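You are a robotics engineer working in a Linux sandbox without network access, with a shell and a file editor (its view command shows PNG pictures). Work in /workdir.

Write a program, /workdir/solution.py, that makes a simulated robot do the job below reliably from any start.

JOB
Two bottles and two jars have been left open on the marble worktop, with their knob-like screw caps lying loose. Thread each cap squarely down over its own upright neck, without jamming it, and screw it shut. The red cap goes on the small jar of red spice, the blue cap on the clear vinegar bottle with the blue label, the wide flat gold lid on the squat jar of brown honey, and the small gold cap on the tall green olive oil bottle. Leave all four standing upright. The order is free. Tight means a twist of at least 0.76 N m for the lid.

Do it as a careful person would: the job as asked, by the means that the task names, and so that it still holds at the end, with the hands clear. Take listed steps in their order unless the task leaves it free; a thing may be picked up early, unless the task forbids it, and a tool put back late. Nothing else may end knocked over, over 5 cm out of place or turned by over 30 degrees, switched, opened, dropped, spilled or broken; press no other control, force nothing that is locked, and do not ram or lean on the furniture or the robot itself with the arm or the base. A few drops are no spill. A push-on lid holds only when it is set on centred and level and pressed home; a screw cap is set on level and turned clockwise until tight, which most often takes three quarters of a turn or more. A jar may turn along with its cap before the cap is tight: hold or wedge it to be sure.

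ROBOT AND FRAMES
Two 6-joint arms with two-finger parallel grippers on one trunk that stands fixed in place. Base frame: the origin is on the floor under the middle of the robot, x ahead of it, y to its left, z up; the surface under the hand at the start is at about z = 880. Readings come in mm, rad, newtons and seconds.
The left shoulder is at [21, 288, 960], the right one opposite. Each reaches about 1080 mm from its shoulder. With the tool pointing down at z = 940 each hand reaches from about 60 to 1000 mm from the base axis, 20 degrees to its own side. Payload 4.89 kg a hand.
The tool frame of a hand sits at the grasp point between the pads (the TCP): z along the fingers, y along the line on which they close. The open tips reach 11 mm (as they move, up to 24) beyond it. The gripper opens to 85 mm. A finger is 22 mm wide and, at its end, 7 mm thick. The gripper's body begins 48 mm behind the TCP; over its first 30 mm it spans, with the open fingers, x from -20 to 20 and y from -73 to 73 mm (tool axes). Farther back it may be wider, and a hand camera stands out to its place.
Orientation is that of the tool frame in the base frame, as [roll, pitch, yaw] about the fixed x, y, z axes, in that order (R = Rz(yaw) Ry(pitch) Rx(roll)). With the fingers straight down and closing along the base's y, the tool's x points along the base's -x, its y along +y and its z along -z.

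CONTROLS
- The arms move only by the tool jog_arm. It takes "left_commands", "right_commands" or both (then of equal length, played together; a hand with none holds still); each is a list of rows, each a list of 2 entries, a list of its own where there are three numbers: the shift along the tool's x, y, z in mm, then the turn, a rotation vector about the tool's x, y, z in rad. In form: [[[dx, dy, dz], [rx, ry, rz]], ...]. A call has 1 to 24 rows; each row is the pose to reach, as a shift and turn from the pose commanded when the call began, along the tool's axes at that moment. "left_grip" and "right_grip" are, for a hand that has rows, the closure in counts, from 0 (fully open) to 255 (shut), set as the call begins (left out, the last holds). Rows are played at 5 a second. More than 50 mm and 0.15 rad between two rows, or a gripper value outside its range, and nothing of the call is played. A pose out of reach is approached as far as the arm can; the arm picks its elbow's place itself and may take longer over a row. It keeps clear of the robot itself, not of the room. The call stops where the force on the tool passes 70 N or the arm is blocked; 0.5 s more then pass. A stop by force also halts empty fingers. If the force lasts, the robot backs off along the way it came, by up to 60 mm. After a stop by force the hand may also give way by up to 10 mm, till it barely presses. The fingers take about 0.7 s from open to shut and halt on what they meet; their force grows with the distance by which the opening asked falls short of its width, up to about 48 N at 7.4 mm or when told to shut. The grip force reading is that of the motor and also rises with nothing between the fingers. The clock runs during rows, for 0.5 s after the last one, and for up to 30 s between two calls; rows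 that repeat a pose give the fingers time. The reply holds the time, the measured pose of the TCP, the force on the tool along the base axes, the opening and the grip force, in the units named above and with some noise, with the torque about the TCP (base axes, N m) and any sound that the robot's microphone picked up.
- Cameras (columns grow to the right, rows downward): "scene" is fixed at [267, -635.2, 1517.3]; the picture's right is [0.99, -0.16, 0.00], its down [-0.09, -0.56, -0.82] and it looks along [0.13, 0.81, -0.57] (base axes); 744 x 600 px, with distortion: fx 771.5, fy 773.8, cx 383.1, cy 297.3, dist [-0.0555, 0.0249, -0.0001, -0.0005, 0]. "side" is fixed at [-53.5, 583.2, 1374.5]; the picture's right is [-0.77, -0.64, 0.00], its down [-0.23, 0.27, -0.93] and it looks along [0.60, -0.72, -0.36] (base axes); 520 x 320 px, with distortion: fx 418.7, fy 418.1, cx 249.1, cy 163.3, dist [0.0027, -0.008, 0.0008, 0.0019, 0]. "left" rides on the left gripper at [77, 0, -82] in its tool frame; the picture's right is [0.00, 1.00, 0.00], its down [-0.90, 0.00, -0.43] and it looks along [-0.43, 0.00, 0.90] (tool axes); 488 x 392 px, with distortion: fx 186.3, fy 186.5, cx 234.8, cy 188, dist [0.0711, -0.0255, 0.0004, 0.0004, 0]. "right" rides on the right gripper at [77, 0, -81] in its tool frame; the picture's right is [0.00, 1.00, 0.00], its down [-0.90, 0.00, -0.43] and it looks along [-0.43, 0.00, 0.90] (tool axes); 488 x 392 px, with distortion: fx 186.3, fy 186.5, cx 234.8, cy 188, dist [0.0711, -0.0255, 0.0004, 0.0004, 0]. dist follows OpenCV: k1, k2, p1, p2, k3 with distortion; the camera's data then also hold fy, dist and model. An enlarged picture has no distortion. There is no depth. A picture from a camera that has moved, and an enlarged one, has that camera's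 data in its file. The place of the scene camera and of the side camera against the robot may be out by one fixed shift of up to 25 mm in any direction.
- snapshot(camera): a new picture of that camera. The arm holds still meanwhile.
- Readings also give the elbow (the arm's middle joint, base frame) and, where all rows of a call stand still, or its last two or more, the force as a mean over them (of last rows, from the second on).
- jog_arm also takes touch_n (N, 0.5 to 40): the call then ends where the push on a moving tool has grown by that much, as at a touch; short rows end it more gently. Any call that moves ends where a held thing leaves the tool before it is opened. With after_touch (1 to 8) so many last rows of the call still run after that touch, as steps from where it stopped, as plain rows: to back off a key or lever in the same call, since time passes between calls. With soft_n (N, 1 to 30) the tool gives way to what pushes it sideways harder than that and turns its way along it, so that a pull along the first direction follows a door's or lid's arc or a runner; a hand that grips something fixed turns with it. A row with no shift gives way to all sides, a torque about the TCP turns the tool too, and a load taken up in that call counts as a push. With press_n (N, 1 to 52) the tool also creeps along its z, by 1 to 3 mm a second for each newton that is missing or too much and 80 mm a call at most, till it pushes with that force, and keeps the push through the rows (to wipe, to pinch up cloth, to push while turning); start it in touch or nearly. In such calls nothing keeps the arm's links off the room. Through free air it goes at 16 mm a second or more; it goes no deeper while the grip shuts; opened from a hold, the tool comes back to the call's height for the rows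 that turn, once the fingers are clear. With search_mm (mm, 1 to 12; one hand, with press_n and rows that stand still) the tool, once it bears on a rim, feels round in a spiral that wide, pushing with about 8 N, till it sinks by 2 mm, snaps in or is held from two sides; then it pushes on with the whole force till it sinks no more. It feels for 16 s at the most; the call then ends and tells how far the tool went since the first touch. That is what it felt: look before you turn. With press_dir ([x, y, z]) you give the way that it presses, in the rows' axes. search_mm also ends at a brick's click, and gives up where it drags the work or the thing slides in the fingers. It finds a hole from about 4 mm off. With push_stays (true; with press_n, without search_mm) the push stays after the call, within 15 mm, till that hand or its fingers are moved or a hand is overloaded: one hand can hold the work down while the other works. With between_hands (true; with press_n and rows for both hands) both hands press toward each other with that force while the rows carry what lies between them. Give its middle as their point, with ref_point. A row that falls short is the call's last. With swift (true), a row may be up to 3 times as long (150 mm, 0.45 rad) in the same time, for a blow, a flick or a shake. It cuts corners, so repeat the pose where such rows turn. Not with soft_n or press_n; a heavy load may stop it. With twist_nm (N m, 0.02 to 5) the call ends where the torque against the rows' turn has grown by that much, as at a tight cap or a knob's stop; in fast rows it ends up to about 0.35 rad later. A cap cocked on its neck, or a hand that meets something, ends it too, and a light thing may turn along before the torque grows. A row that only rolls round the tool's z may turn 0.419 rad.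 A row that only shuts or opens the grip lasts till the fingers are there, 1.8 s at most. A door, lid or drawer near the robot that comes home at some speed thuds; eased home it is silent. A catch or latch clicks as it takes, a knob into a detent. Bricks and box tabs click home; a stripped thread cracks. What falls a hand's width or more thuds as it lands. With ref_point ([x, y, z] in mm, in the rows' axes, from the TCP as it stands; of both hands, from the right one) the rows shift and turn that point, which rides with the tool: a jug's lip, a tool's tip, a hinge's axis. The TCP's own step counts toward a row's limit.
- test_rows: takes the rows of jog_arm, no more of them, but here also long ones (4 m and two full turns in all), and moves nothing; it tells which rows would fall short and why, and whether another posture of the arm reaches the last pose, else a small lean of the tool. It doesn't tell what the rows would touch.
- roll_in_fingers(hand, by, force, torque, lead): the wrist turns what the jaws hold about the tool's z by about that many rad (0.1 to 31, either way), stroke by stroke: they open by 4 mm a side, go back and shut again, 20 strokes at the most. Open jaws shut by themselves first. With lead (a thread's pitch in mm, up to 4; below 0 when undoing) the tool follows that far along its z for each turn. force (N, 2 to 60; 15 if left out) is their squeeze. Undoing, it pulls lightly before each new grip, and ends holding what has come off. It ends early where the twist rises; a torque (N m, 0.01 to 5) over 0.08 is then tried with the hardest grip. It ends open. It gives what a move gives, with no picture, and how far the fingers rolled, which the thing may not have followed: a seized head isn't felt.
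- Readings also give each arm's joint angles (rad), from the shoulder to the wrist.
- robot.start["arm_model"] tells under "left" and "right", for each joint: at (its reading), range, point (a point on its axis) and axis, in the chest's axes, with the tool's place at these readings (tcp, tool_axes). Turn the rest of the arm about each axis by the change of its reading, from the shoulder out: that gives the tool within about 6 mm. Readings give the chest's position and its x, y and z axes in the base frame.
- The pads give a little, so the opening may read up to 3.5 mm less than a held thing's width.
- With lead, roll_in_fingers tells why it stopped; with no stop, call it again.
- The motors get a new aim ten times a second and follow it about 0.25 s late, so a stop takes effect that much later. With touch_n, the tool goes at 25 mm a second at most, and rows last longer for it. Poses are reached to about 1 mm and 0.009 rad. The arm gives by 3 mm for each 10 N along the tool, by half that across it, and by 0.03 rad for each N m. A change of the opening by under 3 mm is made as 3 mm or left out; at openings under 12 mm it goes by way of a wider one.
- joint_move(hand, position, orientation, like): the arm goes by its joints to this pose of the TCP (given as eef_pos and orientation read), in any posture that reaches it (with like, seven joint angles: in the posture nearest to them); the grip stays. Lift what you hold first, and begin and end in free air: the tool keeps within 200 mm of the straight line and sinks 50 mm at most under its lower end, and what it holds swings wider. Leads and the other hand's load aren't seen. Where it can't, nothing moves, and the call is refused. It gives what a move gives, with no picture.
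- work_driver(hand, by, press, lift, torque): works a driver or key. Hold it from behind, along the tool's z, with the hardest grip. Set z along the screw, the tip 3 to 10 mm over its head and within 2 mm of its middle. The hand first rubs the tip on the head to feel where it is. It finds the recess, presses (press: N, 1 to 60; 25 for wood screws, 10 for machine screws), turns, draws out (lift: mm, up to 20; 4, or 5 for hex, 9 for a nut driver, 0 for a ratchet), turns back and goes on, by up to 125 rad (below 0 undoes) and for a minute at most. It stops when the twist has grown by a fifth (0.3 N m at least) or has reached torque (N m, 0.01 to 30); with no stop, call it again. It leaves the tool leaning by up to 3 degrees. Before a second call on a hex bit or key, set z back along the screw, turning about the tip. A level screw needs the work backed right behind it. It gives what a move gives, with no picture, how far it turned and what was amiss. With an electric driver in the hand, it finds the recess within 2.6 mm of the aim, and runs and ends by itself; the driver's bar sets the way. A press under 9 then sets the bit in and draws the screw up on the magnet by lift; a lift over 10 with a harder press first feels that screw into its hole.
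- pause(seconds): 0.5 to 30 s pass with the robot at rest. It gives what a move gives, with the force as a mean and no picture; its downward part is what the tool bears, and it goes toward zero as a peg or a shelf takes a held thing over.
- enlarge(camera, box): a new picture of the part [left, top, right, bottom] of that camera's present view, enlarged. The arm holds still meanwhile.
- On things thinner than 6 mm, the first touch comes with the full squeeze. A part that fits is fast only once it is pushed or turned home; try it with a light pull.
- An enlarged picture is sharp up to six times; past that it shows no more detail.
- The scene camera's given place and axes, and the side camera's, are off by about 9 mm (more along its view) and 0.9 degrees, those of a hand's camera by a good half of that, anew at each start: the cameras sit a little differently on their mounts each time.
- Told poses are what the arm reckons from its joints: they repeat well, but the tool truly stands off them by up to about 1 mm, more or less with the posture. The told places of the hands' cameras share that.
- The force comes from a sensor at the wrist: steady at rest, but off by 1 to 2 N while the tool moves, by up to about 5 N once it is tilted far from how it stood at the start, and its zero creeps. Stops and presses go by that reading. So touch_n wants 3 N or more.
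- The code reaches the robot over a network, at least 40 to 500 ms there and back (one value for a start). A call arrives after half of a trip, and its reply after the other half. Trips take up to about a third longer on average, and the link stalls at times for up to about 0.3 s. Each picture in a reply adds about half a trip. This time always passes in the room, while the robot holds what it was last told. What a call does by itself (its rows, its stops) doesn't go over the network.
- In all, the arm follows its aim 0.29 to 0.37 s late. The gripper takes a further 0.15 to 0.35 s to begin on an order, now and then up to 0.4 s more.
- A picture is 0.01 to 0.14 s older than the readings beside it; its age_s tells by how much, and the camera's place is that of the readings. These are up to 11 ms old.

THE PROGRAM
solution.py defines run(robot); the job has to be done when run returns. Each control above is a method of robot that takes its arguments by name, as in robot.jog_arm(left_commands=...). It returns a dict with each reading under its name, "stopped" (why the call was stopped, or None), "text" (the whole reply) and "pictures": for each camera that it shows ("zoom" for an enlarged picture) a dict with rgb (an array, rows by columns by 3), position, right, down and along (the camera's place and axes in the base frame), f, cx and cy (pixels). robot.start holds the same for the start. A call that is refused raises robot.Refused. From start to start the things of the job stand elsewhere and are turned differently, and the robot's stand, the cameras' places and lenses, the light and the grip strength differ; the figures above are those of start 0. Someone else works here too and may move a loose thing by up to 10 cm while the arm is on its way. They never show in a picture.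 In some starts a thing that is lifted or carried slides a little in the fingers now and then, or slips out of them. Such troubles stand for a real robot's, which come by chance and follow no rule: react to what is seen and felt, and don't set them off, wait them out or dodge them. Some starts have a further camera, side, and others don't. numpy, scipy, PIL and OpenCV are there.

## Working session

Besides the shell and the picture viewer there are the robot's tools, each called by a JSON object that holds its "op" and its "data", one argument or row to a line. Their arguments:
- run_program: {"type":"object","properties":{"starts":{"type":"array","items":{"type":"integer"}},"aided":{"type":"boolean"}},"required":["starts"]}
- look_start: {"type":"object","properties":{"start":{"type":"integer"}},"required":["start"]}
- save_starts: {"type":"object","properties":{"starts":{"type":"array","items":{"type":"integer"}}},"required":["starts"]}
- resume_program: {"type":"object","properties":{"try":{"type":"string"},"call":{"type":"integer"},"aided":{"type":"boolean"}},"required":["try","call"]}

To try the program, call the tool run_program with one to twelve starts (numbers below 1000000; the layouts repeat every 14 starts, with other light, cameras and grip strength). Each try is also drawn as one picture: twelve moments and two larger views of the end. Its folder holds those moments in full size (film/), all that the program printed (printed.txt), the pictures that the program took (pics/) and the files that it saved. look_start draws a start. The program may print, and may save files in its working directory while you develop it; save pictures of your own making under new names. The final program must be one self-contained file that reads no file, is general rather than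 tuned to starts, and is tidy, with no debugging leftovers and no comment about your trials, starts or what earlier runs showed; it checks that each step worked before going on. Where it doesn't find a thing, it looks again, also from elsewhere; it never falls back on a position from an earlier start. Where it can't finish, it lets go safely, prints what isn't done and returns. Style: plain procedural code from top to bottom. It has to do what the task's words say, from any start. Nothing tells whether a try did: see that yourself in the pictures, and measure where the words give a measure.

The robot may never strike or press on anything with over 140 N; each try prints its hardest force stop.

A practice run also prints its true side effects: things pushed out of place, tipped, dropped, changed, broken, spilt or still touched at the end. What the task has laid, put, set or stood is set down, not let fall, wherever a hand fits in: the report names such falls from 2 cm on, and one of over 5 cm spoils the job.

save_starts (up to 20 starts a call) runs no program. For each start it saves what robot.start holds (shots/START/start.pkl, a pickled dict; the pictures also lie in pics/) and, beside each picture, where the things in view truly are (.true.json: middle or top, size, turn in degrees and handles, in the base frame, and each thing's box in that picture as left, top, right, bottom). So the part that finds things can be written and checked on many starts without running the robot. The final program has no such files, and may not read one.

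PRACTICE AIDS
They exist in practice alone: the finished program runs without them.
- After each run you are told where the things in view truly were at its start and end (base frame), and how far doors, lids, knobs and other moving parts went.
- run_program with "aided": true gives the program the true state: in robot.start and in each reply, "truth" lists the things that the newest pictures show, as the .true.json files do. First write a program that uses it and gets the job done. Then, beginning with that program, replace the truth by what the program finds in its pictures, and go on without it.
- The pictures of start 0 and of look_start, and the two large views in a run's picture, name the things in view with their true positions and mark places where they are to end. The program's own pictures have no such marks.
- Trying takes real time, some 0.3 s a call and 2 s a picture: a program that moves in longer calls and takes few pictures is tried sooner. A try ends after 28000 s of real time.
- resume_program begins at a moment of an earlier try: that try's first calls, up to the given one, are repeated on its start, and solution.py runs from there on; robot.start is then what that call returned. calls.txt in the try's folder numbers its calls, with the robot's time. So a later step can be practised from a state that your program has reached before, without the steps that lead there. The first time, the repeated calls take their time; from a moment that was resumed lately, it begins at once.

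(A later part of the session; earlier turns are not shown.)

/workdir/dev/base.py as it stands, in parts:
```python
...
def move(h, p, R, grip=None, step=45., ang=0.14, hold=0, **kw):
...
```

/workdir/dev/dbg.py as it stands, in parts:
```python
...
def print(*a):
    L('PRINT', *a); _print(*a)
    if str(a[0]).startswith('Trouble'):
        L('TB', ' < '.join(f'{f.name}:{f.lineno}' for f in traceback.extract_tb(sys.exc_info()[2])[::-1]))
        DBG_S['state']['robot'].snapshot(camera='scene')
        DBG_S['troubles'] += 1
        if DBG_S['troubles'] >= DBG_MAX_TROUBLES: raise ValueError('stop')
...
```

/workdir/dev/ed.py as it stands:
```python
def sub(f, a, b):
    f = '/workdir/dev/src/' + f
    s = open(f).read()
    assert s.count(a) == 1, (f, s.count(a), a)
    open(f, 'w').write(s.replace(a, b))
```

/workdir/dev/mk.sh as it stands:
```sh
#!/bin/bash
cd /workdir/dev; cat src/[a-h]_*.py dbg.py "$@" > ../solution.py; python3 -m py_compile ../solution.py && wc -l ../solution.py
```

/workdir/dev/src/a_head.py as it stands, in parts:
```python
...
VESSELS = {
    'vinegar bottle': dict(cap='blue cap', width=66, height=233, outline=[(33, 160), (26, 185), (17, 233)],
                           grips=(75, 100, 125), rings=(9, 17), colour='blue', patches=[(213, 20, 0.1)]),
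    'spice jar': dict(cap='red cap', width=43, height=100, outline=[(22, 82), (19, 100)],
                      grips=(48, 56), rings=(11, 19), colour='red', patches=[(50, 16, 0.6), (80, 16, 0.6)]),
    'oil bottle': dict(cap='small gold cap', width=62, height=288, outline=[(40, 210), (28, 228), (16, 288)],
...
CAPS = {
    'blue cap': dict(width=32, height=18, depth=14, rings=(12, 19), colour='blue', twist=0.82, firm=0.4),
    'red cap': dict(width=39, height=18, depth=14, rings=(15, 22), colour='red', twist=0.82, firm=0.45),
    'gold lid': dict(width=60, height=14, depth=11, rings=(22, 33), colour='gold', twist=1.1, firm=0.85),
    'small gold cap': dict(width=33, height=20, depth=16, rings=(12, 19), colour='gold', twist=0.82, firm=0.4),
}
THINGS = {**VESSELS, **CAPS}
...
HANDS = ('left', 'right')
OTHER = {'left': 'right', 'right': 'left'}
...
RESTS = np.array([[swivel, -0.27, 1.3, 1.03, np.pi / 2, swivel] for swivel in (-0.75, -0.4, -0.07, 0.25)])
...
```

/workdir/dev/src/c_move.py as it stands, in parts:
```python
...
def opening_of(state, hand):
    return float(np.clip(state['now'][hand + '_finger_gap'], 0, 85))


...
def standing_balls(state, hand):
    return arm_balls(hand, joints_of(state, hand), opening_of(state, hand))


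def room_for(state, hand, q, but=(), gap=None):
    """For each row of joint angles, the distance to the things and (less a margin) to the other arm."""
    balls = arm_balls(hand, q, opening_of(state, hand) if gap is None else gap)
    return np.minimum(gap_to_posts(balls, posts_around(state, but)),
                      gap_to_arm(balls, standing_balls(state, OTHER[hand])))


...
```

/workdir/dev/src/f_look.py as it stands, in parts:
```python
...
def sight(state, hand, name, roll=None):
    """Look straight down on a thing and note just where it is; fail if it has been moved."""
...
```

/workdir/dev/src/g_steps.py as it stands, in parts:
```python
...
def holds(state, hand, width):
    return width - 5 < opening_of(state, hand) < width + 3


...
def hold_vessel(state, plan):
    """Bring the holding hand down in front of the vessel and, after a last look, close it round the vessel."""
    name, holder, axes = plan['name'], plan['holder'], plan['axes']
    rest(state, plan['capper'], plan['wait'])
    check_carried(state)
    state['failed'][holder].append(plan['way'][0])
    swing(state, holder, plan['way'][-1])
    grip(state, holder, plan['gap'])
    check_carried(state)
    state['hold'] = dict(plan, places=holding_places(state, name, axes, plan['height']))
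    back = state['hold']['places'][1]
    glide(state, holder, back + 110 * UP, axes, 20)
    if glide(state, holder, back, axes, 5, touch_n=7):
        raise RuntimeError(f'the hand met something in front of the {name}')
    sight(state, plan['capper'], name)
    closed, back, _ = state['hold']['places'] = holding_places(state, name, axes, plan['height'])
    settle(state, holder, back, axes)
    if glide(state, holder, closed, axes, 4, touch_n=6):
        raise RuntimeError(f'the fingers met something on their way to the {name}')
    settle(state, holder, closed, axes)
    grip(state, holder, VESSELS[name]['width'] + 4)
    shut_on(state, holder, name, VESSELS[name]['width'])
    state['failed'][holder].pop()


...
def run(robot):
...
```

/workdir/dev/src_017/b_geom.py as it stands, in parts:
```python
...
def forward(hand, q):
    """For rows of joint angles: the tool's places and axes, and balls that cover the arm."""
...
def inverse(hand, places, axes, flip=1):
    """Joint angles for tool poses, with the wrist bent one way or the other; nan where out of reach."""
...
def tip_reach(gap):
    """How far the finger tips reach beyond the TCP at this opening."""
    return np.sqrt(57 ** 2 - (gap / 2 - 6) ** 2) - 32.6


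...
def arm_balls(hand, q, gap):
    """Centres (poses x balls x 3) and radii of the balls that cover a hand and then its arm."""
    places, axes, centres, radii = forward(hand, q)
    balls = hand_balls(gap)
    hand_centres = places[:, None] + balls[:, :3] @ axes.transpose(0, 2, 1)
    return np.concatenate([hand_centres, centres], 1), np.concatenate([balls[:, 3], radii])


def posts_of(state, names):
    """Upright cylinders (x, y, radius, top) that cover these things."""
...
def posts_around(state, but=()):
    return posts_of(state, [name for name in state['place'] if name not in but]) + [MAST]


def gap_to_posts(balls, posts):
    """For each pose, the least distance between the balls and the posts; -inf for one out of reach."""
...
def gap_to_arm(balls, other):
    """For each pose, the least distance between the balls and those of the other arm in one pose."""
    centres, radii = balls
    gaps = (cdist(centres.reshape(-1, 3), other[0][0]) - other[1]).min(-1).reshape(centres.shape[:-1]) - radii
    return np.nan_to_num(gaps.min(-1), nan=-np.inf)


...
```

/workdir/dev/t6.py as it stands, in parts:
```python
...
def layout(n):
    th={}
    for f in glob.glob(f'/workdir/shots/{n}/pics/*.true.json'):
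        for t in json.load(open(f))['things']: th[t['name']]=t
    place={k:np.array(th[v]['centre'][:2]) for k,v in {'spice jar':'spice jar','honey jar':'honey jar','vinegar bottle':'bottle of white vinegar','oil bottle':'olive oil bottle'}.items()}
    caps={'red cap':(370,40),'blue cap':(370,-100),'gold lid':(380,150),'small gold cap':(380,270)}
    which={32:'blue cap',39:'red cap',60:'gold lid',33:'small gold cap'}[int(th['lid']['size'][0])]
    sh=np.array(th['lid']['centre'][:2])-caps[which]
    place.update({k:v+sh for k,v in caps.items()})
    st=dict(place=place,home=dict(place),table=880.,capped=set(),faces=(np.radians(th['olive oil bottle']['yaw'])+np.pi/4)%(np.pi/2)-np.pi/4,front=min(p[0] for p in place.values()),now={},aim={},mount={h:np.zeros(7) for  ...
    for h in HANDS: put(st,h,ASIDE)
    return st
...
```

```bash
cd /workdir/dev && python3 - <<'E'
from ed import sub
sub('g_steps.py', """    sight(state, plan['capper'], name)
    closed, back, _ =""", """    sight(state, plan['capper'], name)
    if name == 'oil bottle' and np.cos(4 * (state['faces'] - np.arctan2(axes[1, 2], axes[0, 2]))) < 0.8:
        raise RuntimeError(f'the {name} has been turned')
    closed, back, _ =""")
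E
./mk.sh; cat > fake.py <<'E'
"""A crude stand-in for the robot, to catch slips of the pen: perfect vision, no physics."""
import sys, re
import numpy as np
src = ''.join(open(f'/workdir/dev/src/{f}.py').read() for f in ('a_head','b_geom','c_move','d_see','e_plan','f_look','g_steps'))
exec(src)
exec(open('/workdir/dev/t6.py').read().split('\n',2)[2].split('if __name__')[0])
class Fake:
    class Refused(Exception): pass
    def __init__(s, n, move=None, events=()):
        st = layout(n); s.pl = {k: v.astype(float) for k, v in st['place'].items()}; s.faces = st['faces']; s.on = {}; s.ang = {}
        if move: s.pl[move[0]] = s.pl[move[0]] + move[1]
        s.q = {h: RESTS[2].copy() for h in HANDS}; s.gap = {h: 85. for h in HANDS}; s.held = {h: None for h in HANDS}
        s.n = 0; s.t = 0; s.tz = 0; s.events = set(events); s.low = {}; s.start = s.read()
    def read(s, stopped=None):
        r = dict(stopped=stopped, text=stopped or '', clock=s.t)
        for h in HANDS:
            p, R = forward(h, s.q[h])[:2]
            r.update({h+'_eef_pos': p[0], h+'_orientation': Rotation.from_matrix(R[0]).as_euler('xyz'), h+'_joint angles': np.insert(s.q[h], 2, 0),
                      h+'_finger_gap': s.gap[h], h+'_gripper_force': 40 if s.held[h] or s.gap[h] == 0 else 0, h+'_force': [0,0,0], h+'_wrist_torque': [0,0,s.tz]})
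        return r
    def joint_move(s, hand, position, orientation, like):
        s.n += 1; s.t += 2
        if 'refuse' in s.events and like[5] < -1: s.events.discard('refuse'); raise s.Refused('no way')
        s.q[hand] = np.delete(like, 2); return s.read()
    def at(s, p):
        for k, xy in s.pl.items():
            if np.linalg.norm(xy - p[:2]) < 14 and p[2] - 24 < 880 + THINGS[k]['height'] + 3: return k
    def jog_arm(s, **k):
        s.n += 1; stopped = None
        for h in HANDS:
            rows = k.get(h + '_commands')
            if not rows: continue
            assert 1 <= len(rows) <= 24
            s.t += len(rows) / 5 + 0.8
            p0, R0 = [a[0] for a in forward(h, s.q[h])[:2]]
            if h + '_grip' in k:
                want = 85 * (1 - k[h + '_grip'] / 255); th = s.held[h] or s.at(p0)
                if th in VESSELS and R0[2, 2] < -0.95: w = CAPS[VESSELS[th]['cap']]['width'] - (0 if th in s.on else 3)
                else: w = THINGS[th]['width'] if th else 0
                if want < w:
                    s.gap[h] = w - 1; s.held[h] = th
                    if th in CAPS: s.pl.pop(th, None)
                else:
                    s.gap[h] = want
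                    if s.held[h] in CAPS:
                        v = s.at(p0)
                        if v: s.on[v] = s.held[h]; s.ang[v] = 0
                        else: s.pl[s.held[h]] = p0[:2]
                    s.held[h] = None
            last = (p0, R0)
            for sh, rv in rows:
                p, R = p0 + R0 @ sh, R0 @ Rotation.from_rotvec(rv).as_matrix()
                assert np.linalg.norm(p - last[0]) <= 50.01 and Rotation.from_matrix(last[1].T @ R).magnitude() <= 0.1501, (p, last[0], Rotation.from_matrix(last[1].T @ R).magnitude())
                q = inverse(h, p, R, np.sign(s.q[h][4]))[0]
                if np.isnan(q).any() or np.abs(q - s.q[h]).max() > 1: print('  !! bad row', q, s.q[h], p); return s.read('out of reach')
                v = s.held[h]
                if v in s.on and R[2, 2] < -0.95:
                    if 'twist_nm' in k:
                        s.ang[v] += Rotation.from_matrix(last[1].T @ R).as_rotvec()[2]
                        if s.ang[v] > 4.4 or ('jam' in s.events and s.ang[v] > 1): s.events.discard('jam'); stopped = 'the torque grew'; s.q[h] = q; break
                    elif p[2] > p0[2] + 3:
                        if s.ang[v] > 0: stopped = 'touch'; break
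                        s.held[h] = s.on.pop(v)
                if s.held[h] in VESSELS and R[2, 2] < -0.95 and 'twist_nm' not in k: s.pl[s.held[h]] = p[:2]
                s.q[h] = q; last = (p, R)
                b = arm_balls(h, q, s.gap[h]); near = [n for n in s.pl if np.linalg.norm(s.pl[n] - p[:2]) > 16]
                g = gap_to_posts(b, posts_of(dict(place=s.pl, table=880, capped=set(s.on)), near))[0]
                ga = gap_to_arm(b, arm_balls(OTHER[h], s.q[OTHER[h]], s.gap[OTHER[h]]))[0]
                if min(g, ga) < 2 and len(k) < 4: s.low[(h, round(g), round(ga))] = p.round()
            if 'press_n' in k and 'twist_nm' not in k:
                p, R = last; v = next((n for n in VESSELS if np.linalg.norm(s.pl[n] - p[:2]) < 3)); c = CAPS[VESSELS[v]['cap']]
                z = 880 + VESSELS[v]['height'] + (tip_reach(0) + 3 if s.gap[h] == 0 else tip_reach(c['width']) + 5 - c['depth'])
                if 'rim' in s.events and s.held[h] in CAPS:
                    z += 12
                    if 'search_mm' in k: s.events.discard('rim')
                s.q[h] = inverse(h, np.append(p[:2], z), R)[0]
            if 'slip' in s.events and s.held[h] in CAPS and last[0][2] > 1200:
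                s.events.discard('slip'); s.pl[s.held[h]] = np.array([380., last[0][1]]); s.held[h] = None; s.gap[h] = 0; stopped = 'left the tool'
        return s.read(stopped)
def picture(state, hand, *a): return None
def fit_mount(views): return np.zeros(7)
def picture(state, hand, *a): return {'hand': hand}
def find(state, views, name, found):
    r = state['robot']
    return r.pl[name].copy() if name in r.pl and (name in state['capped']) == (name in r.on) else None
def ring_search(state, views, xy, *a):
    near = [p for p in state['robot'].pl.values() if np.linalg.norm(p - xy) < 12]
    return (near[0].copy(), 0.6) if near else (xy, 0)
def squareness(state, *a): return state['robot'].faces
if __name__ == '__main__':
    for a in sys.argv[1:]:
        n, *ev = a.split(',')
        r = Fake(int(n), events=ev); print('==', a, flush=True); run(r); print('calls', r.n, 'time', round(r.t), r.on.keys(), list(r.low.items())[:8])
E
export OMP_NUM_THREADS=1 OPENBLAS_NUM_THREADS=1; (python3 fake.py 0 6,jam 9,slip 12,rim > /tmp/a.txt 2>&1 &  python3 fake.py 10,refuse 11 13 5 > /tmp/b.txt 2>&1; wait); cat /tmp/a.txt /tmp/b.txt
```

```text
1304 ../solution.py
Traceback (most recent call last):
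  File "/workdir/dev/fake.py", line 93, in <module>
    r = Fake(int(n), events=ev); print('==', a, flush=True); run(r); print('calls', r.n, 'time', round(r.t), r.on.keys(), list(r.low.items())[:8])
  File "/workdir/dev/fake.py", line 10, in __init__
    st = layout(n); s.pl = {k: v.astype(float) for k, v in st['place'].items()}; s.faces = st['faces']; s.on = {}; s.ang = {}
  File "<string>", line 4, in layout
NameError: name 'glob' is not defined. Did you forget to import 'glob'?
Traceback (most recent call last):
  File "/workdir/dev/fake.py", line 93, in <module>
    r = Fake(int(n), events=ev); print('==', a, flush=True); run(r); print('calls', r.n, 'time', round(r.t), r.on.keys(), list(r.low.items())[:8])
  File "/workdir/dev/fake.py", line 10, in __init__
    st = layout(n); s.pl = {k: v.astype(float) for k, v in st['place'].items()}; s.faces = st['faces']; s.on = {}; s.ang = {}
  File "<string>", line 4, in layout
NameError: name 'glob' is not defined. Did you forget to import 'glob'?
```

```bash
cd /workdir/dev && sed -i 's/^import sys, re/import sys, re, glob, json, time/' fake.py; export OMP_NUM_THREADS=1 OPENBLAS_NUM_THREADS=1; (python3 fake.py 0 6,jam 9,slip 12,rim > /tmp/a.txt 2>&1 &  python3 fake.py 10,refuse 11 13 5 > /tmp/b.txt 2>&1; wait); cat /tmp/a.txt /tmp/b.txt
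```

```text
== 0
Trouble: the left hand was stopped on its way
Trouble: the left hand was stopped on its way
Trouble: the left hand was stopped on its way
Trouble: the left hand was stopped on its way
Trouble: the left hand was stopped on its way
Trouble: the left hand was stopped on its way
Trouble: the left hand was stopped on its way
Trouble: the left hand was stopped on its way
Trouble: the left hand was stopped on its way
Trouble: the left hand was stopped on its way
The blue cap is tight on the vinegar bottle.
The red cap is tight on the spice jar.
The small gold cap is tight on the oil bottle.
The gold lid is NOT known to be tight on the honey jar.
calls 327 time 908 dict_keys(['vinegar bottle', 'spice jar', 'oil bottle']) []
== 6,jam
Trouble: the blue cap binds too early
Trouble: the left hand was stopped on its way
Trouble: the left hand was stopped on its way
Trouble: the left hand was stopped on its way
Trouble: the left hand was stopped on its way
Trouble: the left hand was stopped on its way
Trouble: the left hand was stopped on its way
Trouble: the left hand was stopped on its way
The blue cap is tight on the vinegar bottle.
The red cap is tight on the spice jar.
The small gold cap is tight on the oil bottle.
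The gold lid is NOT known to be tight on the honey jar.
calls 385 time 1035 dict_keys(['vinegar bottle', 'spice jar', 'oil bottle']) []
== 9,slip
Trouble: the right hand was stopped on its way
Trouble: the blue cap has slipped out of the fingers
The blue cap is tight on the vinegar bottle.
The red cap is tight on the spice jar.
The small gold cap is tight on the oil bottle.
The gold lid is tight on the honey jar.
calls 282 time 732 dict_keys(['vinegar bottle', 'spice jar', 'oil bottle', 'honey jar']) []
== 12,rim
Trouble: the blue cap would not go over the neck
The blue cap is tight on the vinegar bottle.
The red cap is tight on the spice jar.
The small gold cap is tight on the oil bottle.
The gold lid is tight on the honey jar.
calls 325 time 844 dict_keys(['vinegar bottle', 'spice jar', 'oil bottle', 'honey jar']) []
== 10,refuse
Trouble: no way
Trouble: the left hand was stopped on its way
Trouble: the left hand was stopped on its way
Trouble: the left hand was stopped on its way
Trouble: the left hand was stopped on its way
Trouble: the left hand was stopped on its way
Trouble: the left hand was stopped on its way
Trouble: the left hand was stopped on its way
Trouble: the left hand was stopped on its way
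The blue cap is tight on the vinegar bottle.
The red cap is tight on the spice jar.
The small gold cap is tight on the oil bottle.
The gold lid is NOT known to be tight on the honey jar.
calls 348 time 977 dict_keys(['vinegar bottle', 'spice jar', 'oil bottle']) [(('right', 11, -1), array([357., -82., 938.])), (('right', 37, -3), array([361., -81., 938.])), (('right', 36, -5), array([365., -80., 938.])), (('right', 44, -5), array([365., -80., 938.])), (('right', 46, -5), array([365., -80., 938.]))]
== 11
The blue cap is tight on the vinegar bottle.
The red cap is tight on the spice jar.
The small gold cap is tight on the oil bottle.
The gold lid is tight on the honey jar.
calls 267 time 696 dict_keys(['vinegar bottle', 'spice jar', 'oil bottle', 'honey jar']) [(('right', 13, 1), array([ 290., -126.,  931.])), (('right', 12, -1), array([ 294., -125.,  931.])), (('right', 11, -3), array([ 297., -124.,  931.])), (('right', 104, -4), array([ 301., -124.,  931.])), (('right', 103, -6), array([ 305., -123.,  931.])), (('right', 110, -6), array([ 305., -123.,  931.])), (('right', 112, -6), array([ 305., -123.,  931.]))]
== 13
The blue cap is tight on the vinegar bottle.
The red cap is tight on the spice jar.
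The small gold cap is tight on the oil bottle.
The gold lid is tight on the honey jar.
calls 274 time 702 dict_keys(['vinegar bottle', 'spice jar', 'oil bottle', 'honey jar']) []
== 5
The blue cap is tight on the vinegar bottle.
The red cap is tight on the spice jar.
The small gold cap is tight on the oil bottle.
The gold lid is tight on the honey jar.
calls 261 time 674 dict_keys(['vinegar bottle', 'spice jar', 'oil bottle', 'honey jar']) [(('left', 8, 1), array([408., 119., 937.])), (('left', 46, -1), array([412., 118., 937.])), (('left', 44, -2), array([416., 118., 937.])), (('left', 41, -4), array([420., 117., 937.])), (('left', 43, -4), array([420., 117., 937.])), (('left', 45, -4), array([420., 117., 937.]))]
```

```bash
cd /workdir/dev && python3 - <<'E'
from ed import sub
sub('c_move.py', '''    """For each row of joint angles, the distance to the things and (less a margin) to the other arm."""
    balls = arm_balls(hand, q, opening_of(state, hand) if gap is None else gap)
    return np.minimum(gap_to_posts(balls, posts_around(state, but)),
                      gap_to_arm(balls, standing_balls(state, OTHER[hand])))
''', '''    """For each row of joint angles, the distance to the things and to the other arm, now and when it holds."""
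    balls = arm_balls(hand, q, opening_of(state, hand) if gap is None else gap)
    others = [standing_balls(state, OTHER[hand])]
    if state['hold'] and state['hold']['capper'] == hand:
        others.append(arm_balls(OTHER[hand], state['hold']['way'][0], opening_of(state, OTHER[hand])))
    return np.min([gap_to_posts(balls, posts_around(state, but))] + [gap_to_arm(balls, other) for other in others], 0)
''')
s=open('fake.py').read()
s=s.replace("                    elif p[2] > p0[2] + 3:","                    elif p[2] > p0[2] + 3 and s.held[OTHER[h]] == v:").replace("        v = s.held[h]\n","        v = s.held[h]\n")
s=s.replace("        if 'jam' in","        if 'jam' in")
open('fake.py','w').write(s)
E
sed -i "s/carried={})/carried={},hold=None)/" t6.py
export OMP_NUM_THREADS=1 OPENBLAS_NUM_THREADS=1; (python3 fake.py 0 6,jam 1 3 4 7 > /tmp/a.txt 2>&1 &  python3 fake.py 10,refuse 11 5 8 9 12 13 > /tmp/b.txt 2>&1; wait); cat /tmp/a.txt /tmp/b.txt | grep -v "is tight"; ./mk.sh
```

```text
== 0
calls 278 time 718 dict_keys(['vinegar bottle', 'spice jar', 'oil bottle', 'honey jar']) []
== 6,jam
Trouble: the blue cap binds too early
calls 373 time 962 dict_keys(['vinegar bottle', 'spice jar', 'oil bottle', 'honey jar']) []
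== 1
calls 259 time 668 dict_keys(['vinegar bottle', 'spice jar', 'oil bottle', 'honey jar']) []
== 3
calls 262 time 674 dict_keys(['vinegar bottle', 'spice jar', 'oil bottle', 'honey jar']) []
== 4
calls 263 time 682 dict_keys(['vinegar bottle', 'spice jar', 'oil bottle', 'honey jar']) []
== 7
calls 265 time 683 dict_keys(['vinegar bottle', 'spice jar', 'oil bottle', 'honey jar']) []
== 10,refuse
Trouble: no way
calls 324 time 863 dict_keys(['vinegar bottle', 'spice jar', 'oil bottle', 'honey jar']) []
== 11
calls 268 time 695 dict_keys(['vinegar bottle', 'spice jar', 'oil bottle', 'honey jar']) []
== 5
calls 260 time 669 dict_keys(['vinegar bottle', 'spice jar', 'oil bottle', 'honey jar']) []
== 8
calls 263 time 683 dict_keys(['vinegar bottle', 'spice jar', 'oil bottle', 'honey jar']) []
== 9
calls 269 time 691 dict_keys(['vinegar bottle', 'spice jar', 'oil bottle', 'honey jar']) []
== 12
calls 272 time 703 dict_keys(['vinegar bottle', 'spice jar', 'oil bottle', 'honey jar']) []
== 13
calls 274 time 702 dict_keys(['vinegar bottle', 'spice jar', 'oil bottle', 'honey jar']) []
1306 ../solution.py
```

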